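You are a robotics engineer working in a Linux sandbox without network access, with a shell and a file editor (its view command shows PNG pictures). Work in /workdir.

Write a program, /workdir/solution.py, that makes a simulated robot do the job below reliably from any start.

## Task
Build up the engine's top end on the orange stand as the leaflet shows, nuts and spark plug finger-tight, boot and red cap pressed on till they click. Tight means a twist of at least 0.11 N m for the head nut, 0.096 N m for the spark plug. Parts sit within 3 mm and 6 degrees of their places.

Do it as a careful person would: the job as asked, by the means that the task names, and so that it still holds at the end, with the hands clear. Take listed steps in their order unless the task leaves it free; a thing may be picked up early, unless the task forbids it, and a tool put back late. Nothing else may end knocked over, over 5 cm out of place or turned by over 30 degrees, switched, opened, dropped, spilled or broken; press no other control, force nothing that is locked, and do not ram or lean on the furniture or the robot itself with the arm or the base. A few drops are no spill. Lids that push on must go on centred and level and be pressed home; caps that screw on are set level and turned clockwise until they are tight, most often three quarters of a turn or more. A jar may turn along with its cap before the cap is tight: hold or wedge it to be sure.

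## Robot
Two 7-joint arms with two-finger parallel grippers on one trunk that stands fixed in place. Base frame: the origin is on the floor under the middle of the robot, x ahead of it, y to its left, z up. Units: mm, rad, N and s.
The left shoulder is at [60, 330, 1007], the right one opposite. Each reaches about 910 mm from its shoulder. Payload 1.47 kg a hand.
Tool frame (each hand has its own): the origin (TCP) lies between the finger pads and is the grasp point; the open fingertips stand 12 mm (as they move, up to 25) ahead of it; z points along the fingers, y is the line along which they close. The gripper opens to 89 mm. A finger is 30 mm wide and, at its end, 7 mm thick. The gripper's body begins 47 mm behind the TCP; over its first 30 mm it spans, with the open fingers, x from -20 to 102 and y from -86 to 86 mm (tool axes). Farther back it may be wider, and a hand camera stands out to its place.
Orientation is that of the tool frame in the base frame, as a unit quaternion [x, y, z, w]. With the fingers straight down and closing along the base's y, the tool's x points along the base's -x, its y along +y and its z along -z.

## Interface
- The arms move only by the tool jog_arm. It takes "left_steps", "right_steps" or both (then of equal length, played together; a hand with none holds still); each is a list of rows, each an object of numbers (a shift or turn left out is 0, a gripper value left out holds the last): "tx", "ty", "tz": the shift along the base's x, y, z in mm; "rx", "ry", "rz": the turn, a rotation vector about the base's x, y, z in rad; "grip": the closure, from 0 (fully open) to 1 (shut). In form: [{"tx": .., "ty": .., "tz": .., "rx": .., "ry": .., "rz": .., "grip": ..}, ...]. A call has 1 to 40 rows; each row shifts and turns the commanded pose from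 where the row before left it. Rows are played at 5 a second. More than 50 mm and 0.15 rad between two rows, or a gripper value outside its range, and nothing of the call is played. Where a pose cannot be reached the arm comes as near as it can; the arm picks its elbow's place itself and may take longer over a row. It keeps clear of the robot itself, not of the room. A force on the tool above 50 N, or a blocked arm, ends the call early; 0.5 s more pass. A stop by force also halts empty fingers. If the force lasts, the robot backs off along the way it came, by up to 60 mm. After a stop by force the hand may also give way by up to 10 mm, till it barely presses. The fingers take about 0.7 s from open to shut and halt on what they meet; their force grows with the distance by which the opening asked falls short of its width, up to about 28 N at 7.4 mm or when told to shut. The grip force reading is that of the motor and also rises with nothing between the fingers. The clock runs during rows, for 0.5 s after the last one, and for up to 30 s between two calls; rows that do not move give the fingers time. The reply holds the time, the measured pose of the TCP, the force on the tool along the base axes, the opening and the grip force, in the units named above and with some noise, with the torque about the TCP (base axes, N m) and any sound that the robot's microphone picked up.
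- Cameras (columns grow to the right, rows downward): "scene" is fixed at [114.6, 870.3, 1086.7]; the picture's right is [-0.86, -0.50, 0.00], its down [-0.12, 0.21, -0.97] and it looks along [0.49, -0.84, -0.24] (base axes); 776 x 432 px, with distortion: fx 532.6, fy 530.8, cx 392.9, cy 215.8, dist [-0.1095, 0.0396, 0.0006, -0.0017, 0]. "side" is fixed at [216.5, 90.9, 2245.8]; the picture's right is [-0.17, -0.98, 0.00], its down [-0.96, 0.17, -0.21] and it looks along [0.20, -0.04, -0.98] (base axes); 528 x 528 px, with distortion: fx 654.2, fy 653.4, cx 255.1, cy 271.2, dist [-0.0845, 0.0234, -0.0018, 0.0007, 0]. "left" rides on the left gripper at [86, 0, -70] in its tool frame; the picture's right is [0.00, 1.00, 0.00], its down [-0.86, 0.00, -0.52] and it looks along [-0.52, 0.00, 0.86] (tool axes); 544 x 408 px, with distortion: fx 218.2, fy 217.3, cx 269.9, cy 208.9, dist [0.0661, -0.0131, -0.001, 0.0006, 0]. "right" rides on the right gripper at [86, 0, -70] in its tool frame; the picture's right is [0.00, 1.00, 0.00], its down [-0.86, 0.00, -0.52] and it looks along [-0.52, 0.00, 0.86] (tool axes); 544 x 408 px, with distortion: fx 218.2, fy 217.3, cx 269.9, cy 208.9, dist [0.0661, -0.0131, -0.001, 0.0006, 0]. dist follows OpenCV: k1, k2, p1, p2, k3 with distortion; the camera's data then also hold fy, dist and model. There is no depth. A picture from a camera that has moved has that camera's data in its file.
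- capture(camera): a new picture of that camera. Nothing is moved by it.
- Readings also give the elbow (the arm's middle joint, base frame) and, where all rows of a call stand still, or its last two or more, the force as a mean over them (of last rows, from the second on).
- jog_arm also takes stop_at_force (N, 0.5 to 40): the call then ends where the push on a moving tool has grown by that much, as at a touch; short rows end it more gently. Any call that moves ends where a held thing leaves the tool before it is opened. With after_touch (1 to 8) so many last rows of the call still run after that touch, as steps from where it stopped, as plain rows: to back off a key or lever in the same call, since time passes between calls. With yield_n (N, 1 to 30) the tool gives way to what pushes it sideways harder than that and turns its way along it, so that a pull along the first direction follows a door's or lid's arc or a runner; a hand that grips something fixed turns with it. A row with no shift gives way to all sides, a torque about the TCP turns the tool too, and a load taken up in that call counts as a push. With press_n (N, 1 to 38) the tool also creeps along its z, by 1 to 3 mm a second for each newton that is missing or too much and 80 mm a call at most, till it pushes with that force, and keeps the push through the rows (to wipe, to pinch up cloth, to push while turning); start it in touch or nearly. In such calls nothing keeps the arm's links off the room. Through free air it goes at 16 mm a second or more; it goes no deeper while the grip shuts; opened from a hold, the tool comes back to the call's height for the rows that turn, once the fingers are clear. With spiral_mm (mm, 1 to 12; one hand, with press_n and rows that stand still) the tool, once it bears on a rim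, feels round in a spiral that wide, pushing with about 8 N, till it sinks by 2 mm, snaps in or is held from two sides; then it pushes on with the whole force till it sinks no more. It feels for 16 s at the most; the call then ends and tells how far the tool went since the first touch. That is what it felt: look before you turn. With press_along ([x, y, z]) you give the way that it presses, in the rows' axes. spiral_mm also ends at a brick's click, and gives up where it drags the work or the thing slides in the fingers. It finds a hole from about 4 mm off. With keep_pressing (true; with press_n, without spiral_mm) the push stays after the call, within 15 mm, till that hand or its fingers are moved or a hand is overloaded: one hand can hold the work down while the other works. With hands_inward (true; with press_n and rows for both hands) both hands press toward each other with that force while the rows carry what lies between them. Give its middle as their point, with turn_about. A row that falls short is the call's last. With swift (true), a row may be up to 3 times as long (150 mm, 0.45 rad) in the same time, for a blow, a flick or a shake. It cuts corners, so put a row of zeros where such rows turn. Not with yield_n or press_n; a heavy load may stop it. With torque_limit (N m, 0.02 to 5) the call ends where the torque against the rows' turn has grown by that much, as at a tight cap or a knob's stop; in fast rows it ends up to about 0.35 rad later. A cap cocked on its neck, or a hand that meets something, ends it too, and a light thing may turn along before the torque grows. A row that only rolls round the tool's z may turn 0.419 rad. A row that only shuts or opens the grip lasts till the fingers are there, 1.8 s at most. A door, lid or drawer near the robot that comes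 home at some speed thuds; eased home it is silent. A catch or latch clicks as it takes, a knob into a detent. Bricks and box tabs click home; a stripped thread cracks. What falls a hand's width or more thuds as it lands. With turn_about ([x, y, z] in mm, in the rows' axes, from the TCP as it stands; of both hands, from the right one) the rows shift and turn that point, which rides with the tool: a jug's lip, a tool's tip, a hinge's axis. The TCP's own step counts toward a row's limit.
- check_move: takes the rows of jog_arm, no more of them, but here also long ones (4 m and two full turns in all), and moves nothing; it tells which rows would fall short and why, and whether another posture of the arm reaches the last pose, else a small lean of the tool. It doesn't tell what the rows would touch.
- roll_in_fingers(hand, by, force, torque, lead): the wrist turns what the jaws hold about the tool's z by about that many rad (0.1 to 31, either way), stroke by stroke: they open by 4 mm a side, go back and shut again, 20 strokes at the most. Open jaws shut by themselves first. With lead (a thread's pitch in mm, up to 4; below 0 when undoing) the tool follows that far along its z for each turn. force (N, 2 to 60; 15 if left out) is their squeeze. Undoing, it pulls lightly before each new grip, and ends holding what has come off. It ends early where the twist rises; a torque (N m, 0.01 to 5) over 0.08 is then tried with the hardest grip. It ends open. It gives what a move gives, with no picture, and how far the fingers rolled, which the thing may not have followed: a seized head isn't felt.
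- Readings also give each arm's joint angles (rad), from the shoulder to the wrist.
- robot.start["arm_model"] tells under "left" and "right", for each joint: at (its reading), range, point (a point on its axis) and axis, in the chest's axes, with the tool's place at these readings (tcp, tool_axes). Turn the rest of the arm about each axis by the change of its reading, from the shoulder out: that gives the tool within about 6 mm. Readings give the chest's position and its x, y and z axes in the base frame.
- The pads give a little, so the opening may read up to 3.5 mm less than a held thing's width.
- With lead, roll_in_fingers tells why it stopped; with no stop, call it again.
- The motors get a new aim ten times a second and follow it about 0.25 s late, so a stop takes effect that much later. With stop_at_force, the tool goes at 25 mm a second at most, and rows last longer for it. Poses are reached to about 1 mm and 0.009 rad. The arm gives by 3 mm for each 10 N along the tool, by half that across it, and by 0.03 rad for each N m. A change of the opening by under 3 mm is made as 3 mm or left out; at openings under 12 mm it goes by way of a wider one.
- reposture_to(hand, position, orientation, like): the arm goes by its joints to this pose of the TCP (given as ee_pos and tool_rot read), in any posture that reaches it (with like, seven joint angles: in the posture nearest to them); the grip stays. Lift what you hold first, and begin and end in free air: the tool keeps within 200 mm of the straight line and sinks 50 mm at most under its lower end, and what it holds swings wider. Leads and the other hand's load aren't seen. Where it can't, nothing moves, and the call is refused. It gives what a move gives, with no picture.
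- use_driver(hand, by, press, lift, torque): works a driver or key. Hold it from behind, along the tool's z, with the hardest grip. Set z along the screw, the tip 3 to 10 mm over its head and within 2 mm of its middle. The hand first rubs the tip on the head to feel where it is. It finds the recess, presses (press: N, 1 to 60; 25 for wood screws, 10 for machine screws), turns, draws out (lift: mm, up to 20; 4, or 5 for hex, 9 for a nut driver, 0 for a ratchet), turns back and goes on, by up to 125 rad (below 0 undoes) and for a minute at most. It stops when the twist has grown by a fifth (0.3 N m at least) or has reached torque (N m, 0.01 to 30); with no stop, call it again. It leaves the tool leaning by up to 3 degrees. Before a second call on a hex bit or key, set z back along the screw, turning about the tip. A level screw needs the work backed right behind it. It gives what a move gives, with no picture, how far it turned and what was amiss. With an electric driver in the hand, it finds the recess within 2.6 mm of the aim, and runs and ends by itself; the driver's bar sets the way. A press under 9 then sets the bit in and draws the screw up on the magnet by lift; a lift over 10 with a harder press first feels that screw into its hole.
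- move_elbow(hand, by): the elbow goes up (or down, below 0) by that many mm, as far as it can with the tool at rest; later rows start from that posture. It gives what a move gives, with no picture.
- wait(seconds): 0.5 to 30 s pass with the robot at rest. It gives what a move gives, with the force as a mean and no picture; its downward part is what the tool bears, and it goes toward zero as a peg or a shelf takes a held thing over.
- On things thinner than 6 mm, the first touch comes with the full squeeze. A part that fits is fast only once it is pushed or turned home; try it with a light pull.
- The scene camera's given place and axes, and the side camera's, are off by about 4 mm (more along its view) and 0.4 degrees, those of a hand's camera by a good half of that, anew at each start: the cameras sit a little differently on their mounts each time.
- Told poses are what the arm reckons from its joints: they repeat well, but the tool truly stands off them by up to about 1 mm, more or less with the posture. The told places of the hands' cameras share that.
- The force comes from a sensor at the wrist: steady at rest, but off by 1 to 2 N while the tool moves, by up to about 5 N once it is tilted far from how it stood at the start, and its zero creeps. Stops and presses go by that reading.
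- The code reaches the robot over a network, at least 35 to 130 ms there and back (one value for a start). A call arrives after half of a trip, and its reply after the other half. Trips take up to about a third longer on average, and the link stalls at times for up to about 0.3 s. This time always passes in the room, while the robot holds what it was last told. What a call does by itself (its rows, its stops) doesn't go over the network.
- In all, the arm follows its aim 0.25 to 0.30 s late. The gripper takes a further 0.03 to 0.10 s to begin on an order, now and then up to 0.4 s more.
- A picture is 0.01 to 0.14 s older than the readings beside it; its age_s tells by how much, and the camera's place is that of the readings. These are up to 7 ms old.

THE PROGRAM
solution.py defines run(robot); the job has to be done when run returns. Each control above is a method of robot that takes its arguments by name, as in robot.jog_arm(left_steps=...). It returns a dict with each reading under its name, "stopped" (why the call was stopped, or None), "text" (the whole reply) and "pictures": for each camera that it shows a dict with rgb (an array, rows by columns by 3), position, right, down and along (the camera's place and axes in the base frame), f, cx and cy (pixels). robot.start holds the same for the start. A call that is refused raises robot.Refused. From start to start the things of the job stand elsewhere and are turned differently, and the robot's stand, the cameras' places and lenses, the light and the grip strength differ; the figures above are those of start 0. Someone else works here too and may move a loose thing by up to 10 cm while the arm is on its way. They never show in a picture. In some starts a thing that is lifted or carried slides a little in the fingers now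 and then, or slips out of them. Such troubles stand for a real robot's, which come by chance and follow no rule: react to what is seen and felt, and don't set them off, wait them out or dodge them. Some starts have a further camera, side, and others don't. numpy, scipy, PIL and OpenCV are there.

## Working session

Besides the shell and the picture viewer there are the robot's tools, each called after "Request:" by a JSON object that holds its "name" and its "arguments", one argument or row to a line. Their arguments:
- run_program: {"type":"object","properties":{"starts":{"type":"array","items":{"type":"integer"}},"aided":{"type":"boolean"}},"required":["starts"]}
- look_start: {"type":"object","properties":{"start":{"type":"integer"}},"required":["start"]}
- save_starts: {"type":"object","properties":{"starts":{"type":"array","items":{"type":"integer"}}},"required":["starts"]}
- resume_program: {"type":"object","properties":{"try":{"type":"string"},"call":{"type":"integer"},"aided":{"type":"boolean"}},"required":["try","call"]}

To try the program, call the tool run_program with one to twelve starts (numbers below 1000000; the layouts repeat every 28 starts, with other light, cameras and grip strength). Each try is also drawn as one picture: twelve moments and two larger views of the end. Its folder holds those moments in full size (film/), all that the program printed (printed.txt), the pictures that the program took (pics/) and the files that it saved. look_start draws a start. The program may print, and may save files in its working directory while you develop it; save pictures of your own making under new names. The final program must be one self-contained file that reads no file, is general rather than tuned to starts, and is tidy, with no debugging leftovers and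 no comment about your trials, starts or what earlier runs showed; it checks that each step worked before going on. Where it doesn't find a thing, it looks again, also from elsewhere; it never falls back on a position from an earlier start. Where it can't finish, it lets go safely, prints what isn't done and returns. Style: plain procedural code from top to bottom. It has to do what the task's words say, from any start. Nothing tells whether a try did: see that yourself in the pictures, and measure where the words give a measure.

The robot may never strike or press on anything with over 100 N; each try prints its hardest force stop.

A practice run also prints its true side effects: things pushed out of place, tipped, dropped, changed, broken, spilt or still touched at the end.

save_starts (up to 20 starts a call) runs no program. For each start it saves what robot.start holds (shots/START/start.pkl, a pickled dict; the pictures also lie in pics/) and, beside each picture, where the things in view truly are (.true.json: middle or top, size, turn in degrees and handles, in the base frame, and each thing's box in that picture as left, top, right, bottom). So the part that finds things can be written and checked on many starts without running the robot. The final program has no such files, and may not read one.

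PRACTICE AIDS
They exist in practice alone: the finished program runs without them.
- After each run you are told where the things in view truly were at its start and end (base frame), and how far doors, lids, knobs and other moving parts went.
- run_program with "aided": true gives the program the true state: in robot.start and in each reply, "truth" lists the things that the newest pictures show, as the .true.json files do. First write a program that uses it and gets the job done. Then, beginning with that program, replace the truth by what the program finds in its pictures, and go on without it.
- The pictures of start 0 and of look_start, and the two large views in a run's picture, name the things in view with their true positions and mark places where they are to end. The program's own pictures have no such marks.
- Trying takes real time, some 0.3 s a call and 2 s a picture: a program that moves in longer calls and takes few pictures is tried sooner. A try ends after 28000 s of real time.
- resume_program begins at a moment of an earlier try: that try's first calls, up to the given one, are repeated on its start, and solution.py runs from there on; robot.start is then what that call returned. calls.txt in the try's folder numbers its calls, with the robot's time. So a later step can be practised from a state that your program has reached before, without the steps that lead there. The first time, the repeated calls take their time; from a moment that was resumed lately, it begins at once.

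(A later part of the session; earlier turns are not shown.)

```bash
cd /workdir; cat src/c_models.py src/d_find.py
```

```text
# ---------------------------------------------------------------- models
# A part's own frame: the origin is the middle of its underside as it is fitted, z is up.

STUDS = [(32, -32), (-32, 32), (32, 32), (-32, -32)]  # the first two take the dowels
BOARD = 9.0         # heights over the bench
PLATE = 12.0
DECK = 76.0
STUD_TOP = 167.0
NECK_TOP = 75.0
NECK = (0, -73)
GASKET = 1.4        # thicknesses
BARREL = 60.0
HEAD_PLATE = 14.0
HEAD = 25.5


def model(solids, edges=(), marks=()):
    corners = np.vstack([body["corners"] for body in solids])
    middle = np.array([0, 0, (corners[:, 2].min() + corners[:, 2].max()) / 2])
    return {"solids": solids, "edges": list(edges), "marks": list(marks), "middle": middle, "corners": corners}


def face_mark(points, shade, side=1):
    """Points of a level face that show a shade to a camera which sees that face."""
    return {"points": points, "normals": np.tile(UP * side, (len(points), 1)), "shade": shade, "upper": False}


def side_mark(radius, heights, shade):
    """Points round a shiny cylinder; only those on its upper side show the shade."""
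    points = np.vstack([circle(radius, z, sides=12) for z in heights])
    return {"points": points, "normals": unit(points * [1, 1, 0]), "shade": shade, "upper": True}


def sideways(radius, x0, x1, z):
    """A cylinder along x."""
    return solid(*[circle(radius, x, sides=16)[:, [2, 0, 1]] + [0, 0, z] for x in (x0, x1)])


def engine_model():
    studs = [solid(circle(3.8, DECK, x, y, 12), circle(3.8, STUD_TOP - 4.5, x, y, 12), circle(3, STUD_TOP, x, y, 12))
             for x, y in STUDS]
    solids = [block(-75, 75, -92, 62, 0, PLATE), block(-43, 43, -43, 43, PLATE, DECK, 8), post(23.5, DECK, 117),
              block(-24, 24, -92, -42, PLATE, 63), post(13, 63, NECK_TOP, *NECK),
              sideways(30, -54, 54, 42), sideways(6, -68, 68, 42)] + studs
    return model(solids, [rim(oblong(-43, 43, -43, 43, DECK, 8), "any")] + [outline(stud, "any") for stud in studs])


def gasket_model(shade):
    holes = [circle(26.5, GASKET)] + [circle(6.5, GASKET, x, y) for x, y in STUDS]
    return model([block(-43, 43, -43, 43, 0, GASKET, 10)],
                 [rim(oblong(-43, 43, -43, 43, GASKET, 10), shade, GASKET)]
                 + [rim(hole, shade, GASKET, hole=True) for hole in holes])


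def barrel_model():
    port = sideways(13, 40, 58, 30)
    port_top = np.array([[x, y, 30 + np.sqrt(169 - y * y)] for x in (52, 54, 56) for y in (-8, -4, 0, 4, 8)])
    holes = [circle(23.75, BARREL)] + [circle(radius, BARREL, *stud)
                                       for radius, stud in zip((6.2, 6.2, 4.5, 4.5), STUDS)]
    edges = [rim(oblong(-43.2, 43.2, -43.2, 43.2, BARREL, 10), "light")]
    return model([block(-43, 43, -43, 43, 0, BARREL, 10), block(-46, 46, -46, 46, 8, 53, 12), port],
                 edges + [rim(hole, "light", hole=True) for hole in holes], [face_mark(port_top, "grey")])


def head_model():
    plate = block(-47.7, 47.7, -47.7, 47.7, 0, HEAD_PLATE, 15)
    fins = [(x, 46.5, HEAD) for x in (-19, -9.5, 0, 9.5, 19)] + [(x, 17, HEAD - 2) for x in (-38, -28.3, 28.3, 38)]
    solids = [plate, post(13, HEAD_PLATE, HEAD)] + [block(x - 1.2, x + 1.2, -y, y, HEAD_PLATE, z) for x, y, z in fins]
    holes = [circle(5.2, HEAD)] + [circle(4.5, HEAD_PLATE, x, y) for x, y in STUDS]
    edges = [outline(plate, "any")] + [rim(hole, "light", hole=True) for hole in holes]
    edges += [rim(oblong(x - 1.2, x + 1.2, -y, y, z), "light") for x, y, z in fins if abs(x) > 15]
    return model(solids, edges, [face_mark(circle(9, HEAD), "grey")])


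def round_model(profile, shade, marks=()):
    """A convex turned part, from the radius, height and number of sides at each step of its profile."""
    body = solid(*[circle(radius, z, sides=sides) for radius, z, sides in profile])
    return model([body], [outline(body, shade)], marks)


def dowel_model():
    body = post(5.8, 0, 16)
    marks = [side_mark(5.8, (4, 8, 12), "bright grey")]
    for z, side in ((0, -1), (16, 1)):
        marks += [face_mark(circle(5.3, z, sides=12), "bright grey", side),
                  face_mark(circle(1.5, z, sides=12), "black", side)]
    return model([body], [outline(body, "any"), rim(circle(4, 16), "light", hole=True), rim(circle(4, 0), "light")],
                 marks)


def washer_model():
    return model([post(8.5, 0, 2)], [rim(circle(8.5, 2), "warm", 2), rim(circle(4.5, 2), "warm", hole=True)])


def plug_model():
    steel = [post(4.7, 0, 12.5), post(6.7, 12.5, 17.5), post(9.2, 17.5, 28, sides=6)]
    top = [post(5.3, 28, 51), post(2.2, 51, 60)]
    return model(steel + top, [outline(body, "any") for body in steel] + [outline(body, "grey") for body in top],
                 [side_mark(5.3, (33, 40, 47), "white"), side_mark(4.7, (3, 8), "grey")])


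def board_model(side, holders):
    """A parts board with two rails toward one side and its white holders (x, y, radius, height)."""
    rails = [block(x - 3, x + 3, 76 * side - 39, 76 * side + 39, BOARD, BOARD + 8) for x in (41, 109)]
    posts = [post(radius, BOARD, BOARD + height, x, y, 12) for x, y, radius, height in holders]
    tops = np.array([[x, y, BOARD + height] for x, y, radius, height in holders if radius < 4])
    return model([block(-150, 150, -150, 150, 0, BOARD)] + rails + posts,
                 [rim(oblong(-150, 150, -150, 150, BOARD), "wood", BOARD)] + [outline(body, "grey") for body in posts],
                 [face_mark(tops, "white")])


BOARDS = [board_model(1, [(-45, y, 3.3, 5) for y in (80, 20, -40, -100)] + [(-108, -90, 9.5, 13)]),
          board_model(-1, [(x, y, radius, height) for y in (100, 40, -20, -80)
                           for x, radius, height in ((-100, 3.3, 5), (-35, 6.5, 8), (-35, 3.3, 12))])]

MODELS = {
    "engine": engine_model(),
    "barrel": barrel_model(),
    "head": head_model(),
    "base gasket": gasket_model("green"),
    "head gasket": gasket_model("warm"),
    "cap": round_model([(15.4, 0, 24), (15.4, 13.5, 24)], "warm"),
    "boot": round_model([(9.75, 0, 24), (9.75, 37, 24), (5.5, 44, 24)], "black"),
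    "nut": round_model([(7.5, 0, 6), (7.5, 23, 6), (5, 26, 12), (2.5, 27.5, 12)], "brass",
                       [face_mark(circle(1.5, 0, sides=12), "hole", -1), face_mark(circle(2, 27.5, sides=12), "lit")]),
    "plug": plug_model(),
    "washer": washer_model(),
    "dowel": dowel_model(),
}


def fingertip(opening):
    """How far ahead of the TCP the fingertips stand."""
    return 12 + 55 * (np.sqrt(1 - ((opening / 2 - 8.98) / 55) ** 2) - 0.7644)


def finger_solids(opening, closed=None):
    """Both fingers at an opening, or the room they sweep as they close from there."""
    closed = closed or opening
    inner, half, tip = closed / 2, opening / 2, fingertip(closed)
    solids = [block(-15, 15, inner, half + 7.2, tip - 40, tip),
              block(-15, 15, inner, half + 13, tip - 40, tip - 9),
              solid(oblong(-15, 15, half, half + 20, tip - 38), oblong(-15, 15, 15, half + 40, tip - 60),
                    oblong(-15, 15, 15, half + 40, tip - 78))]
    return solids + [solid(body["corners"] * [1, -1, 1]) for body in solids]


HAND_SOLIDS = [block(-20, 20, -50, 50, -83, -47), block(-30, 30, -50, 50, -140, -86), post(46, -300, -135, sides=12),
               block(-56, -28, -25, 25, -127, -86), block(66, 106, -20, 20, -92, -50),
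               solid(oblong(70, 95, -8, 8, -80), oblong(25, 45, -8, 8, -130))]
# ---------------------------------------------------------------- finding things

# kind: how many, the shade of its patch in a picture, that patch's height, and its least and greatest length
WANTED = {
    "barrel": (1, "bright grey", 69, 65, 125),
    "head": (1, "grey", 28, 75, 135),
    "base gasket": (1, "green", 16, 60, 115),
    "head gasket": (1, "copper", 14, 60, 115),
    "cap": (1, "red", 16, 22, 55),
    "boot": (1, "black", 16, 18, 70),
    "nut": (4, "brass", 12, 12, 65),
    "plug": (1, "grey", 15, 15, 80),
    "washer": (4, "copper", 18, 10, 26),
    "dowel": (4, "grey", 18, 7, 32),
}
SHIFTS = np.array(list(itertools.product(range(-9, 10), range(-9, 10), [0])), float)
LEAST_SCORE = 0.25
LYING_RADIUS = {"boot": 9.75, "nut": 6.5, "plug": 8.0, "dowel": 6.0}


def thing(kind, pose, shape=None, score=1.0):
    return {"kind": kind, "pose": pose, "model": shape or MODELS[kind], "score": score}


def middle_of(item):
    return carry(item["pose"], item["model"]["middle"])


def footprint(view, items, grow=0):
    """The pixels that these things cover."""
    mask = np.zeros(view["size"][::-1], np.uint8)
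    for item in items:
        for body in item["model"]["solids"]:
            corners = carry(item["pose"], body["corners"])
            if ((corners - view["eye"][:3, 3]) @ view["eye"][:3, 2]).min() > 5:
                spots = np.clip(pixels(view, corners), -2000, 2000)
                cv2.fillConvexPoly(mask, cv2.convexHull(np.round(spots).astype(np.int32)), 1)
    return cv2.dilate(mask, np.ones((2 * grow + 1, 2 * grow + 1), np.uint8)) > 0


def on_level(view, spots, z):
    """Where the rays through these pixels meet a level plane."""
    lens = np.array([[view["focal"][0], 0, view["centre"][0]], [0, view["focal"][1], view["centre"][1]], [0, 0, 1]])
    flat = cv2.undistortPoints(spots.reshape(-1, 1, 2).astype(float), lens, np.array(view["dist"], float))[:, 0]
    rays = np.c_[flat, np.ones(len(flat))] @ view["eye"][:3, :3].T
    eye = view["eye"][:3, 3]
    return eye + rays * ((z - eye[2]) / np.minimum(rays[:, 2], -0.05))[:, None]


def patches(view, shade, z, known, closing=1):
    """The patches of a shade that no known thing explains: middle, length, width and direction on a level."""
    mask = view["shades"][shade] > 0.5
    mask &= ~footprint(view, view["own"] + known, 1)
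    mask[-30:] = False
    mask = cv2.morphologyEx(mask.astype(np.uint8), cv2.MORPH_CLOSE, np.ones((closing, closing), np.uint8))
    mask = cv2.morphologyEx(mask, cv2.MORPH_OPEN, np.ones((3, 3), np.uint8))
    found = []
    for contour in cv2.findContours(mask, cv2.RETR_EXTERNAL, cv2.CHAIN_APPROX_NONE)[0]:
        (x, y), (length, width), angle = cv2.minAreaRect(on_level(view, contour, z)[:, :2].astype(np.float32))
        if width > length:
            length, width, angle = width, length, angle + 90
        place = np.array([x, y, z])
        found.append({"place": place, "length": length, "width": width, "angle": angle,
                      "range": np.linalg.norm(place - view["eye"][:3, 3]), "view": view})
    return found


def ground(world, place):
    """The height of the board or the bench under a place."""
    on_board = any((np.abs(carry(np.linalg.inv(board["pose"]), place)[:2]) < 150).all() for board in world["boards"])
    return world["bench"] + BOARD * on_board


def standing(place, z, angle=0.0):
    return frame([place[0], place[1], z], turn("z", angle))


def lying(kind, place, z, angle, pitch=0.0):
    rotation = turn("z", angle) @ turn("y", 90 - pitch) @ turn("z", 30)
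    return frame(np.r_[place[:2], z + LYING_RADIUS[kind]] - rotation @ MODELS[kind]["middle"], rotation)


def leaning(kind, place, bench):
    """The poses of a round part that has slid half off a board."""
    rotations = [turn("z", angle) @ turn("y", 33) for angle in range(0, 360, 45)]
    return [frame(np.r_[place[:2], bench + 14] - rotation @ MODELS[kind]["middle"], rotation) for rotation in rotations]


def guesses(world, kind, patch):
    """The poses that a patch could stand for, each with how far off it may be."""
    place, angle = patch["place"], patch["angle"]
    floor = ground(world, place)
    by_an_edge = any(ground(world, place + 20 * heading(way)) != floor for way in range(0, 360, 45))
    upright, loose = [8, 8, 1.5, 0.5, 0.5, 1], [8, 8, 3, 12, 12, 15]
    if kind in ("barrel", "head"):
        return [(standing(place, floor, angle + turned), [10, 10, 3, 5, 5, 10])
                for turned in range(0, 360 if kind == "barrel" else 180, 90)]
    if kind.endswith("gasket"):
        return [(standing(place, place[2], angle), [10, 10, 6, 8, 8, 10])]
    if kind == "washer":
        return [(standing(place, floor + lift), [6, 6, 1.5, 3, 3, 1]) for lift in (8, 0)]
    floors = [world["bench"], world["bench"] + BOARD] if by_an_edge else [floor]
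    result = [(standing(place, z), upright) for z in floors]
    if kind == "cap":
        return result + [(pose, loose) for pose in leaning(kind, place, world["bench"]) if by_an_edge]
    if kind == "dowel":
        return result + [(lying(kind, place, floor, angle + turned), loose)
                         for turned in (0, 45, 90, 135) if patch["width"] > 7]
    spare = abs(patch["length"] - 2 * MODELS[kind]["middle"][2]) / 2
    rests = [(z, 0) for z in floors] + [(world["bench"] + 5, pitch) for pitch in (-25, 25) if by_an_edge]
    for along, (z, pitch), turned in itertools.product((0,) if spare < 6 else (-spare, 0, spare), rests, (0, 180)):
        result.append((lying(kind, place + along * heading(angle), z, angle + turned, pitch), loose))
    return result


def views_of(views, place, most=4):
    """The nearest views that have this place in their picture."""
    place = np.asarray(place, float)[None]
    seeing = [view for view in views
              if in_picture(view, pixels(view, place))[0] and not hidden(view, place, view["own"])[0]]
    return sorted(seeing, key=lambda view: np.linalg.norm(view["eye"][:3, 3] - place))[:most]


def neighbours(items, place, within=170):
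    return [item for item in items if np.linalg.norm((middle_of(item) - place)[:2]) < within]


def detect(world, kind, views, known, count):
    """Up to so many things of a kind in the views, the surest first."""
    _, shade, height, shortest, longest = WANTED[kind]
    masked = known + (holders(world) if kind in ("dowel", "plug") else [])
    seeds = [patch for view in views
             for patch in patches(view, shade, world["bench"] + height, masked, 5 if shortest > 50 else 1)
             if shortest < patch["length"] < longest and patch["range"] < 430]
    found, tried = [], []
    for patch in sorted(seeds, key=lambda patch: patch["range"]):
        place = patch["place"]
        if sum(np.linalg.norm(place - other) < 10 for other in tried) >= 2:
            continue
        if any(np.linalg.norm((middle_of(item) - place)[:2]) < 9 and item["score"] > 0.7 for item in found):
            continue
        tried.append(place)
        seeing, near = views_of(views, place, 3) or [patch["view"]], neighbours(known, place)
        for guess, spread in guesses(world, kind, patch):
            spans = (6, 5, 4, 3, 2, 2)
            if kind in ("dowel", "plug"):
                match = likeness(MODELS[kind], guess, seeing, near, SHIFTS) - 0.005 * np.linalg.norm(SHIFTS, axis=1)
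                guess, spans = shifted(guess, SHIFTS[match.argmax()]), spans[3:]
            pose, score, in_sight = fit(MODELS[kind], guess, seeing, spread, near, spans)
            if in_sight > 0.3:
                found.append(thing(kind, pose, score=score))
    kept = []
    for item in sorted(found, key=lambda item: -item["score"]):
        apart = all(np.linalg.norm(middle_of(item) - middle_of(other)) > 11 for other in kept)
        if apart and len(kept) < count and item["score"] > LEAST_SCORE:
            kept.append(item)
    return kept


def top_map(views, shade, z, low, high, known):
    """A shade on a level plane, 1 mm a cell, as most of the views that see each cell have it."""
    grid = np.dstack(np.meshgrid(np.arange(low[0], high[0], 4.0), np.arange(low[1], high[1], 4.0), [z], indexing="ij"))
    size = (4 * grid.shape[1], 4 * grid.shape[0])
    total, weight = np.zeros(size[::-1], np.float32), np.zeros(size[::-1], np.float32)
    for view in views:
        spots = cv2.resize(pixels(view, grid + [1.5, 1.5, 0]).astype(np.float32), size)
        free = ~footprint(view, view["own"] + known, 1)
        seen = in_picture(view, spots) * sample(free.astype(np.float32), spots)
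        total += seen * sample(view["shades"][shade], spots)
        weight += seen
    return total / np.maximum(weight, 0.5), weight > 0.5


def find_engine(shape, views, bench, low, high):
    """The engine's pose and its score, from the orange plate that shows round it."""
    orange = np.max([top_map([view], "warm", bench + PLATE, low, high, [])[0] for view in views], axis=0)[::4, ::4]
    cells = np.dstack(np.meshgrid(*[np.arange(-140, 141, 4.0)] * 2, [0], indexing="ij"))
    matches = []
    for angle in range(0, 360, 5):
        x, y, _ = np.moveaxis(cells @ turn("z", angle), 2, 0)
        on_plate = (np.abs(x) < 75) & (np.abs(y + 15) < 77)
        covered = ((np.abs(x) < 50) & (np.abs(y) < 43)) | ((np.abs(x) < 24) & (y < 0))
        template = np.where(on_plate & ~covered, 1, -1 * ((np.abs(x) < 95) & (np.abs(y + 15) < 97)))
        match = cv2.filter2D(orange, -1, template.astype(np.float32), borderType=cv2.BORDER_CONSTANT)
        matches.append((match.max(), angle, low + 4 * np.array(np.unravel_index(match.argmax(), match.shape))))
    plate = rim(oblong(-74.5, 74.5, -91.5, 61.5, PLATE), "warm", PLATE)
    shape = dict(shape, edges=shape["edges"] + [plate])
    fits = [fit(shape, frame(np.r_[place, bench], turn("z", angle)), views, [10, 10, 3, 0.1, 0.1, 6],
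                spans=(10, 8, 6, 4, 3, 2, 2))[:2]
            for _, angle, place in sorted(matches, key=lambda match: -match[0])[:8]]
    return max(fits, key=lambda result: result[1])


def find_boards(views, engine, low, high):
    """The two parts boards."""
    bench = engine["pose"][2, 3]
    wood, _ = top_map(views, "wood", bench + BOARD, low, high, [engine])
    mask = cv2.morphologyEx((wood > 0.5).astype(np.uint8), cv2.MORPH_OPEN, np.ones((9, 9), np.uint8))
    boards = []
    for contour in cv2.findContours(mask, cv2.RETR_EXTERNAL, cv2.CHAIN_APPROX_NONE)[0]:
        place, sides, angle = cv2.minAreaRect((contour[:, 0, ::-1] + low).astype(np.float32))
        if not 250 < min(sides) <= max(sides) < 360:
            continue
        seeing = views_of(views, np.r_[place, bench], 5) or views
        pose = fit(dict(BOARDS[0], edges=BOARDS[0]["edges"][:1]), standing(place, bench, angle), seeing,
                   [15, 15, 0.3, 0.05, 0.05, 4], [engine], (14, 8, 4, 2))[0]
        ways = [(shape, pose @ frame(rotation=turn("z", turned))) for shape in BOARDS for turned in range(0, 360, 90)]
        shape, pose = max(ways, key=lambda way: likeness(*way, seeing, [engine])[0])
        pose, score, _ = fit(shape, pose, seeing, [2, 2, 0.3, 0.05, 0.05, 1], [engine], (3, 2))
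        boards.append(thing("board", pose, shape, score))
    return sorted(boards, key=lambda board: -board["score"])[:2]


def holders(world):
    """The white pins and sockets on the boards, which could be taken for small parts."""
    return [thing("holders", board["pose"], model(board["model"]["solids"][3:])) for board in world["boards"]]


def find_clutter(world, views, known):
    """Blocks round what else is on the bench: low ones for coloured things, a slope for the leaflet."""
    low, high, bench = world["low"], world["high"], world["bench"]
    clutter = []
    for shade, closing in (("brass", 9), ("white", 31)):
        mask = (top_map(views, shade, bench + 5, low, high, known)[0] > 0.5).astype(np.uint8)
        mask = cv2.morphologyEx(cv2.erode(mask, np.ones((3, 3))), cv2.MORPH_CLOSE, np.ones((closing, closing)))
        for contour in cv2.findContours(mask, cv2.RETR_EXTERNAL, cv2.CHAIN_APPROX_SIMPLE)[0]:
            base = np.c_[contour[:, 0, ::-1] + low, np.full(len(contour), bench)]
            if cv2.contourArea(contour) < 1500:
                continue
            if shade == "brass":
                clutter.append(thing("rag", np.eye(4), model([solid(base, base + 60 * UP)])))
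            elif base[:, 0].min() > world["engine"]["pose"][0, 3] + 90 and np.ptp(base[:, 1]) > 120:
                clutter.append(thing("leaflet", np.eye(4), model([solid(base, base + [60, 0, 270])])))
    return clutter
```

```bash
cd /workdir; cat src/e_space.py src/f_plan.py
```

```text
# ---------------------------------------------------------------- free space and reach

MARGINS = {"tight": 1, "easy": 3, "wide": 7}  # by how much things are widened in the height maps


def surface(solids, spacing):
    """Points all over these solids, their corners and edges first."""
    corners, edges, faces = [body["corners"] for body in solids], [], []
    for triangle in np.vstack([points[ConvexHull(points).simplices] for points in corners]):
        count = int(np.ptp(triangle, axis=0).max() / spacing) + 1
        weights = np.array([(i, j, count - i - j) for i in range(count + 1) for j in range(count + 1 - i)]) / count
        edges.append(weights[weights.min(1) == 0] @ triangle)
        faces.append(weights[weights.min(1) > 0] @ triangle)
    points = np.vstack(corners + edges + faces)
    return points[np.unique(np.floor(points / spacing), axis=0, return_index=True)[1]].astype(np.float32)


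@functools.lru_cache(None)
def hand_points(opening, closed):
    """Points on the fingertips, and on the rest of the hand, in the tool's frame."""
    solids = finger_solids(opening, closed)
    return surface(solids[:2] + solids[3:5], 3), surface(solids[2::3] + HAND_SOLIDS, 10)


def everything(world, but=None):
    things = world["boards"] + world["clutter"] + world["parts"] + [world["engine"]]
    return [item for item in things if item and item is not but]


def free_space(world, things):
    """Height maps of these things on the bench, 1 mm a cell."""
    low = world["low"]
    heights = np.full((world["high"] - low).astype(int), world["bench"], np.float32)
    for item in things:
        for body in item["model"]["solids"]:
            corners = carry(item["pose"], body["corners"])
            mask = np.zeros(heights.shape, np.uint8)
            hull = cv2.convexHull(np.rint(corners[:, :2] - low)[:, ::-1].astype(np.int32))
            y, x, width, height = cv2.boundingRect(cv2.fillConvexPoly(mask, hull, 1))
            cells = np.argwhere(mask[x:x + height, y:y + width]) + [x, y]
            planes = body["planes"] @ np.linalg.inv(item["pose"])
            planes = planes[planes[:, 2] > 0.15]
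            tops = -(((cells + low) @ planes[:, :2].T + planes[:, 3]) / planes[:, 2])
            heights[tuple(cells.T)] = np.maximum(heights[tuple(cells.T)], tops.min(1, initial=corners[:, 2].max()))
    space = {name: cv2.dilate(heights, cv2.getStructuringElement(cv2.MORPH_ELLIPSE, (2 * by + 1, 2 * by + 1)))
             for name, by in MARGINS.items()}
    return dict(space, low=low)


def gaps(space, margin, poses, points):
    """For each pose, the least height of the points over a height map."""
    heights, result = space[margin], []
    for start in range(0, len(poses), 500):
        some = poses[start:start + 500].astype(np.float32)
        x, y, z = np.moveaxis(some[:, :3, :3] @ points.T + some[:, :3, 3:], 1, 0)
        rows = np.clip(x + float(0.5 - space["low"][0]), 0, heights.shape[0] - 1).astype(np.int32)
        columns = np.clip(y + float(0.5 - space["low"][1]), 0, heights.shape[1] - 1).astype(np.int32)
        result.append((z - heights.ravel()[rows * heights.shape[1] + columns]).min(1))
    return np.concatenate(result)


def headroom(space, poses, opening, closed, slack=0):
    """How far the hand could sink from each pose: at most, and with room to spare round the fingers."""
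    tips, rest = hand_points(opening, closed)
    body = gaps(space, "easy" if slack else "wide", poses, rest) - 3
    return [np.minimum(gaps(space, margin, poses, tips) - 1.2, body) for margin in ("tight", "easy")]


def spare_reach(shoulder, poses):
    """How much farther the arm could stretch at these poses of its tool."""
    arm = poses[..., :3, 3] - 247 * poses[..., :3, 2] - shoulder
    along = (arm * poses[..., :3, 2]).sum(-1)
    across = np.sqrt(np.maximum((arm * arm).sum(-1) - along ** 2, 0))
    return 649 - np.hypot(across - 76, along)


def twist(shoulder, poses):
    """How far the tool is rolled from having its camera on the side away from the shoulder."""
    x, z = poses[..., :3, 0], poses[..., :3, 2]
    level = x + x[..., 2:] / (1.001 - z[..., 2:]) * (z - UP)
    return wrapped(bearing(level) - bearing(poses[..., :3, 3] - shoulder))


def strain(shoulder, poses, rise, slack):
    """A cost for how awkward these poses, and the same ones raised, are for the arm; infinite if it can't."""
    raised = poses.copy()
    raised[..., 2, 3] += rise
    spare = np.minimum(spare_reach(shoulder, poses), spare_reach(shoulder, raised))
    rolled = np.abs(twist(shoulder, poses))
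    aside = np.linalg.norm(np.cross(poses[..., :3, 2], unit((poses[..., :3, 3] - shoulder) * LEVEL)) * UP, axis=-1)
    cost = np.maximum(25 - spare, 0) / 25 + np.maximum(rolled - 110, 0) / 30 + np.maximum(300 - 649 + spare, 0) / 50
    return np.where((spare > 6 - 3 * slack) & (rolled < 158 + 3 * slack), cost + aside ** 2, np.inf)


def swing(pose):
    """The rotation vector by which the tool leans from straight down."""
    return unit(np.cross(-UP, pose[:3, 2])) * np.arccos(np.clip(-pose[2, 2], -1, 1))


def route(space, shoulder, start, goal, points, pull):
    """Poses from over the start to over the goal that keep the points clear of the bench's things.

    The way bends toward the shoulder by pull, and the tool never rolls through the wrist's dead side.
    """
    ends = np.array([start, goal])
    swings, twists = np.array([swing(start), swing(goal)]), twist(shoulder, ends)
    turning = np.degrees(np.linalg.norm(swings[1] - swings[0])) + abs(twists[1] - twists[0])
    share = np.linspace(0, 1, int(max(np.linalg.norm(goal[:3, 3] - start[:3, 3]) / 12, turning / 2.5, pull / 5)) + 2)
    weights = np.c_[1 - share, share]
    places = weights @ ends[:, :3, 3]
    places += pull * np.sin(np.pi * share)[:, None] * unit((shoulder - places) * LEVEL)
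    rolls = turn("z", (weights @ twists + bearing(places - shoulder))[:, None])
    poses = np.array([frame(place, Rotation.from_rotvec(lean).as_matrix() @ roll @ DOWN)
                      for place, lean, roll in zip(places, weights @ swings, rolls)])
    length = np.linalg.norm((goal - start)[:2, 3]) + 2 * turning + pull
    for _ in range(2):
        clear = poses[:, 2, 3] - gaps(space, "wide", poses, points) + min(4 + length / 5, 25)
        poses[:, 2, 3] = np.maximum(poses[:, 2, 3], maximum_filter1d(clear, 9))
        inward = unit((shoulder - poses[:, :3, 3]) * LEVEL)
        poses[:, :3, 3] += inward * np.maximum(4 - spare_reach(shoulder, poses), 0)[:, None]
    return poses

# ---------------------------------------------------------------- planning grasps

ANY_WAY = tuple(range(0, 180, 15))
SYMMETRY = {"barrel": 360, "head": 180, "base gasket": 90, "head gasket": 90}  # the other parts are round


def grip_kind(site, width, half, turns=ANY_WAY, depth=7.0, slide=12, lean=37.5, enough=1.0, least=0.4,
              keep_off=(), cost=0.0):
    """A way to hold a part.

    The pads close along the y axis of the site (a pose in the part's frame, which may be turned about the
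    part's axis) on faces that reach half = (x, z) from it. The fingertips may reach depth past the site and
    slide aside from it. They should cover enough of those faces, no less than the least share of that, and
    none of the points to keep off. With no least share, they go down till they touch what the part lies on.
    """
    faces = np.array(list(itertools.product(np.linspace(-half[0], half[0], 7), [0], np.linspace(-half[1], half[1], 7))))
    return {"site": site, "width": width, "faces": faces, "turns": turns, "depth": depth, "enough": enough,
            "least": least, "slides": np.arange(-slide, slide + 1, 3), "leans": np.arange(-min(lean, 30), lean + 1, 7.5),
            "keep off": np.reshape(keep_off, (-1, 3)), "cost": cost}


def end_pinch(length):
    return grip_kind(frame(UP * length / 2, turn("x", 90)), length, (2, 2), (0,), 5.0, 6, 15, cost=2.0)


GASKET_GRIPS = [grip_kind(frame(UP * 0.7), 86.0, (27, 0), (0, 90), 11.0, 21, 30, 0.45),
                grip_kind(frame((0, 32.4, 0.7)), 21.2, (13, 0), (0, 90, 180, 270), 6.0, 0, 7.5, cost=1.0),
                grip_kind(frame(UP * 0.7), 86.0, (10, 0), (0, 90), 0.7, 0, 0, least=0, cost=3.0),
                grip_kind(frame((0, 32.4, 0.7)), 21.2, (10, 0), (0, 90, 180, 270), 0.7, 0, 0, least=0, cost=3.0)]
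GRIPS = {
    "cap": [grip_kind(frame(UP * 7), 31.0, (0, 5.5), depth=6.0)],
    "dowel": [grip_kind(frame(UP * 8), 12.0, (0, 6)), end_pinch(16.0)],
    "base gasket": GASKET_GRIPS,
    "barrel": [grip_kind(frame((0, 32.3, 54)), 27.0, (11, 5), (0, 90, 180, 270), 9.5, 0, 15)],
    "head gasket": GASKET_GRIPS,
    "head": [grip_kind(frame(UP * 19.3), 78.4, (12, 3), (90,), 4.0, 12, 30, 0.6)],
    "washer": [grip_kind(frame(UP), 17.0, (1, 0.5), depth=3.5, slide=9, lean=15, least=0.7),
               grip_kind(frame(UP), 17.0, (1, 0.5), depth=1.0, slide=9, lean=0, least=0)],
    "nut": [grip_kind(frame(UP * 12), 15.0, (0, 10)), end_pinch(27.5)],
    "plug": [grip_kind(frame(UP * 40), 10.5, (0, 10), keep_off=[(x, 0, -12) for x in (-8, 0, 8)]),
             grip_kind(frame(UP * 23), 17.5, (0, 4), cost=0.5)],
    "boot": [grip_kind(frame(UP * 26), 19.5, (0, 10), depth=8.5)],
}


def is_round(kind):
    return kind not in SYMMETRY


def levelled(item):
    """A part's pose; a round one that doesn't stand upright is rolled so that its y axis is level."""
    axis = item["pose"][:3, 2]
    if not is_round(item["kind"]) or abs(axis[2]) > 0.97:
        return item["pose"]
    y = unit(np.cross(UP, axis))
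    return frame(item["pose"][:3, 3], np.c_[np.cross(y, axis), y, axis])


def insets(poses, points, width):
    """How far inside the pads' outline the points lie, for each pose of the tool."""
    local = (points - poses[:, None, :3, 3]) @ poses[:, :3, :3]
    return np.minimum(15 - np.abs(local[..., 0]), fingertip(width) - local[..., 2])


def grasps_at(space, site, up, grip):
    """The free grasps at one site of a part: poses of the tool, openings to come with, and costs."""
    width, poses, costs = grip["width"], [], []
    for across in (site[:3, 1], -site[:3, 1]):
        axes = np.c_[np.cross(across, up), across, up]
        for lean in grip["leans"]:
            rotation = axes @ turn("y", -lean) @ DOWN
            corner = 15 * abs(np.sin(np.radians(lean)))
            for slide in grip["slides"]:
                tip = site[:3, 3] + axes @ (slide, 0, corner - grip["depth"])
                poses.append(frame(tip - fingertip(width) * rotation[:, 2], rotation))
                costs.append(grip["cost"] + max(lean, -1.5 * lean) / 30 + abs(slide) / 60 + 3 * abs(across[2]))
    poses, found = np.array(poses), []
    for play, extra in ((14, 0.0), (7, 0.7)):
        opening = min(width + play, OPEN)
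        at_most, easily = headroom(space, poses, opening, width)
        for higher in (0, 2, 4) if grip["least"] else (0,):
            rise = np.maximum(-at_most, 0) + higher if grip["least"] else np.zeros(len(poses))
            raised = poses.copy()
            raised[:, :3, 3] += np.outer(rise, up)
            covered = ramp(insets(raised, carry(site, grip["faces"]), width), 0, 3.5).mean(1) / grip["enough"]
            good = covered > grip["least"] if grip["least"] else np.abs(at_most + 1.2) < 0.8
            good &= (insets(raised, carry(site, grip["keep off"]), width) < -1.5).all(1)
            cost = costs + 3 * np.maximum(1 - covered, 0) + extra + 1.0 * (easily + rise < -0.5)
            found += [(pose, opening, width, price) for pose, price in zip(raised[good], cost[good])]
        poses, costs = poses[at_most < -1], np.array(costs)[at_most < -1]
        if opening == OPEN or not len(poses):
            break
    return found


def grasps(space, item, like=None):
    """The free grasps of a part; with like, only those that close much as that pose of the tool does."""
    found = []
    for grip in GRIPS[item["kind"]]:
        for angle in grip["turns"]:
            site = levelled(item) @ frame(rotation=turn("z", angle)) @ grip["site"]
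            up = unit(UP - site[2, 1] * site[:3, 1]) if is_round(item["kind"]) else site[:3, 2]
            if abs(site[2, 1]) < 0.35 and (like is None or abs(site[:3, 1] @ like[:3, 1]) > 0.97):
                found += grasps_at(space, site, up, grip)
    return found


def alike(kind, pose, steps=15):
    """The poses in which a part fills the same place."""
    poses = [pose @ frame(rotation=turn("z", angle)) for angle in range(0, 360, SYMMETRY.get(kind, steps))]
    if kind == "dowel":
        poses += [other @ frame(UP * 16, DOWN) for other in poses]
    return np.array(poses)


def awkwardness(job, hand, poses, rise, slack=0):
    """The arm's strain at these poses; infinite near a pose that it has failed to reach."""
    cost = strain(job["shoulders"][hand], poses, rise, slack)
    for pose in job["banned"][hand]:
        near = np.linalg.norm((poses - pose)[:, :2, 3], axis=1) < 50
        cost[near & (apart(poses[:, :3, :3], pose[:3, :3]) < 20)] = np.inf
    return cost


def best_release(job, space, hand, holds, widths, costs, goal, slack=0):
    """Which hold to use and at which target, so that the hand is free and in reach there.

    A hold is the tool's pose in the part's frame. The goal has the targets (poses of the part), how far over
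    them the part comes in, how far over them it may be let go, and the cost of each mm of that.
    Returns the whole cost, the hold's number, the tool's pose at the target and how far over it to let go.
    """
    poses = (goal["targets"] @ holds[:, None]).reshape(-1, 4, 4)
    index = np.arange(len(poses)) // len(goal["targets"])
    least = costs[index] + awkwardness(job, hand, poses, goal["entry"] + 10, slack)
    least[(poses[:, 2, 2] > 0.3) | (poses[:, 2, 0] < -0.7)] = np.inf  # the fingers up, or the camera underneath
    order, best = np.argsort(least), (9.0 + 3 * slack, None, None, None)
    for start in range(0, len(order), 600):
        some = order[start:start + 600]
        some = some[least[some] < best[0]]
        for width in set(widths[index[some]]):
            group = some[widths[index[some]] == width]
            at_most, easily = headroom(space, poses[group], min(width + 6, OPEN), width, slack)
            drop = np.maximum(-at_most, 0)
            cost = least[group] + np.minimum(goal["drop cost"] * drop, 4) + 0.7 * (easily + drop < -0.5)
            cost += np.where(drop > goal["drop"] + slack, np.inf, 2.0 * (drop > goal["drop"]))
            if cost.min() < best[0]:
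                best = (cost.min(), index[group][cost.argmin()], poses[group][cost.argmin()], drop[cost.argmin()])
        if not len(some):
            break
    return best


def best_plan(job, item, goal, hands=HANDS, like=None):
    """The easiest way for one hand to take a part and bring it to the goal, or None.

    With like, the tool is to take it turned much as in that pose.
    """
    space = free_space(job, everything(job, but=item))
    found, plans = grasps(space, item, like), []
    if not found:
        return None
    poses, openings, widths, costs = map(np.array, zip(*found))
    for hand in hands:
        turning = apart(poses[:, :3, :3], tool_pose(job, hand)[:3, :3])
        cost = costs + awkwardness(job, hand, poses, 50) + turning / 400
        if like is not None:
            cost += np.linalg.norm((poses - like)[:, :3, 3], axis=1) / 60
        some = np.flatnonzero(np.isfinite(cost) & (like is None or apart(poses[:, :3, :3], like[:3, :3]) < 18))
        holds = np.linalg.inv(levelled(item)) @ poses[some]
        whole, chosen, release, _ = best_release(job, space, hand, holds, widths[some], cost[some], goal)
        if chosen is not None:
            plans.append({"cost": whole, "hand": hand, "item": item, "pose": poses[some[chosen]], "release": release,
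                          "opening": openings[some[chosen]], "width": widths[some[chosen]]})
    return min(plans, key=lambda plan: plan["cost"], default=None)


def step(kind, spot, seat, entry, press, drop=0.5, drop_cost=0.0, tight=None):
    """A part's way onto the engine, with heights over the bench.

    It comes in at the entry and is pushed toward its seat with press. It may be let go up to drop over the seat.
    A screwed part then goes on down till it is tight.
    """
    return {"kind": kind, "seat": frame((*spot, seat)), "entry": entry - seat, "press": press,
            "drop": drop, "drop cost": drop_cost, "tight": frame((*spot, tight or seat))}


CLICKING = ("cap", "boot")
BARREL_TOP = DECK + GASKET + BARREL
HEAD_FOOT = BARREL_TOP + GASKET
STEPS = (
    [step("cap", NECK, 64.3, NECK_TOP, 25)]
    + [step("dowel", stud, DECK - 8, STUD_TOP, 5, 85, 0.01) for stud in STUDS[:2]]
    + [step("base gasket", (0, 0), DECK, STUD_TOP, 5, 75, 0.25), step("barrel", (0, 0), DECK + GASKET, STUD_TOP, 8)]
    + [step("dowel", stud, BARREL_TOP - 8, STUD_TOP, 5, 28, 0.03) for stud in STUDS[:2]]
    + [step("head gasket", (0, 0), BARREL_TOP, STUD_TOP, 5, 22, 0.25), step("head", (0, 0), HEAD_FOOT, STUD_TOP, 8)]
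    + [step("washer", stud, HEAD_FOOT + HEAD_PLATE, STUD_TOP, 0, 13.4, 0.1) for stud in STUDS]
    + [step("nut", stud, STUD_TOP - 4.5, STUD_TOP, 4, tight=HEAD_FOOT + HEAD_PLATE + 2) for stud in STUDS]
    + [step("plug", (0, 0), HEAD_FOOT + 20.2, HEAD_FOOT + HEAD, 4, tight=HEAD_FOOT + 14.7),
       step("boot", (0, 0), HEAD_FOOT + 45.7, HEAD_FOOT + 74.7, 25)]
)


def goal_of(job, task):
    return dict(task, targets=alike(task["kind"], job["engine"]["pose"] @ task["seat"]))


def with_part(whole, kind, pose):
    """A model with a part added at a pose in its frame."""
    def moved(body):
        return solid(carry(pose, body["corners"]))

    edges = [outline(moved(edge["body"]), edge["shade"]) if "body" in edge else
             {**edge, "from": carry(pose, edge["from"]), "to": carry(pose, edge["to"])}
             for edge in MODELS[kind]["edges"] if kind in SYMMETRY]
    return model(whole["solids"] + [moved(body) for body in MODELS[kind]["solids"]], whole["edges"] + edges)


def screwing_poses(engine):
    """The tool straight over each stud and rolled all round, as when it turns a nut."""
    return np.array([engine @ frame((*stud, STUD_TOP + 26), turn("z", angle) @ DOWN)
                     for stud in STUDS for angle in range(0, 360, 20)])


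def swept_plate(engine, shift):
    corners = carry(engine["pose"], oblong(-79, 79, -96, 66, 0))
    return np.vstack([corners, corners + shift])


def highest_within(space, corners):
    """The highest point of a height map inside the hull of these corners."""
    mask = np.zeros(space["tight"].shape, np.uint8)
    cv2.fillConvexPoly(mask, cv2.convexHull(np.rint(corners[:, :2] - space["low"])[:, ::-1].astype(np.int32)), 1)
    return space["tight"][mask > 0].max()


def best_slide(job):
    """The hand that is to turn the nuts, and the least slide of the stand that lets it reach every stud."""
    engine, options = job["engine"], []
    fixed = free_space(job, job["boards"] + job["clutter"])
    loose = free_space(job, job["parts"])
    for hand, shift in itertools.product(HANDS, itertools.product(range(-160, 1, 5), range(-30, 31, 5), [0])):
        poses = screwing_poses(shifted(engine["pose"], shift))
        lack = max(12 - spare_reach(job["shoulders"][hand], poses[::18]).min(), 0)
        options.append((np.linalg.norm(shift) + 20 * lack, hand, np.array(shift, float), poses))
    best = (np.inf, HANDS[0], np.zeros(3))
    for cost, hand, shift, poses in sorted(options, key=lambda option: option[0]):
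        if cost > best[0]:
            break
        way = swept_plate(engine, shift)
        if shift.any() and highest_within(fixed, way) > job["bench"] + 1:
            continue
        cost += 30 * (shift.any() and highest_within(loose, way) > job["bench"] + 1)
        cost += 200 * (gaps(fixed, "wide", poses, hand_points(27, 27)[1]).min() < 10)
        best = min(best, (cost, hand, shift), key=lambda option: option[0])
    return best[1:]


def resting(item):
    """How a part would rest flat at the origin, its far end or its x axis toward +x."""
    kind = item["kind"]
    return lying(kind, np.zeros(3), 0, 0) if kind in LYING_RADIUS and abs(item["pose"][2, 2]) < 0.8 else np.eye(4)


def goal_aside(job, item):
    """Free places on the boards where a part can be laid down, to be taken more easily from there."""
    space, places = free_space(job, everything(job, but=item)), []
    free = np.abs(space["wide"] - job["bench"] - BOARD) < 1
    room = cv2.distanceTransform(free.astype(np.uint8), cv2.DIST_L2, 5)
    size = np.abs(item["model"]["corners"] - item["model"]["middle"]).max()
    for board, _ in itertools.product(job["boards"], range(2)):
        cells = np.argwhere(room > size + 8)
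        offsets = cells + space["low"] - board["pose"][:2, 3]
        merit = np.minimum(room[tuple(cells.T)], size + 25) - 0.1 * offsets[:, 0] - 99 * (np.abs(offsets).max(1) > 150)
        if len(cells):
            best = cells[merit.argmax()]
            places.append(np.r_[best + space["low"], job["bench"] + BOARD])
            cv2.circle(room, best[::-1].tolist(), 50, 0, -1)
    rest = levelled(dict(item, pose=resting(item)))
    angles = range(-90, 91, 30) if rest[2, 2] < 0.8 else range(0, 360, 30)
    targets = [frame(place, turn("z", angle)) @ rest for place in places for angle in angles]
    return {"targets": np.reshape(targets, (-1, 4, 4)), "entry": 30, "drop": 4.0, "drop cost": 0.3}
```

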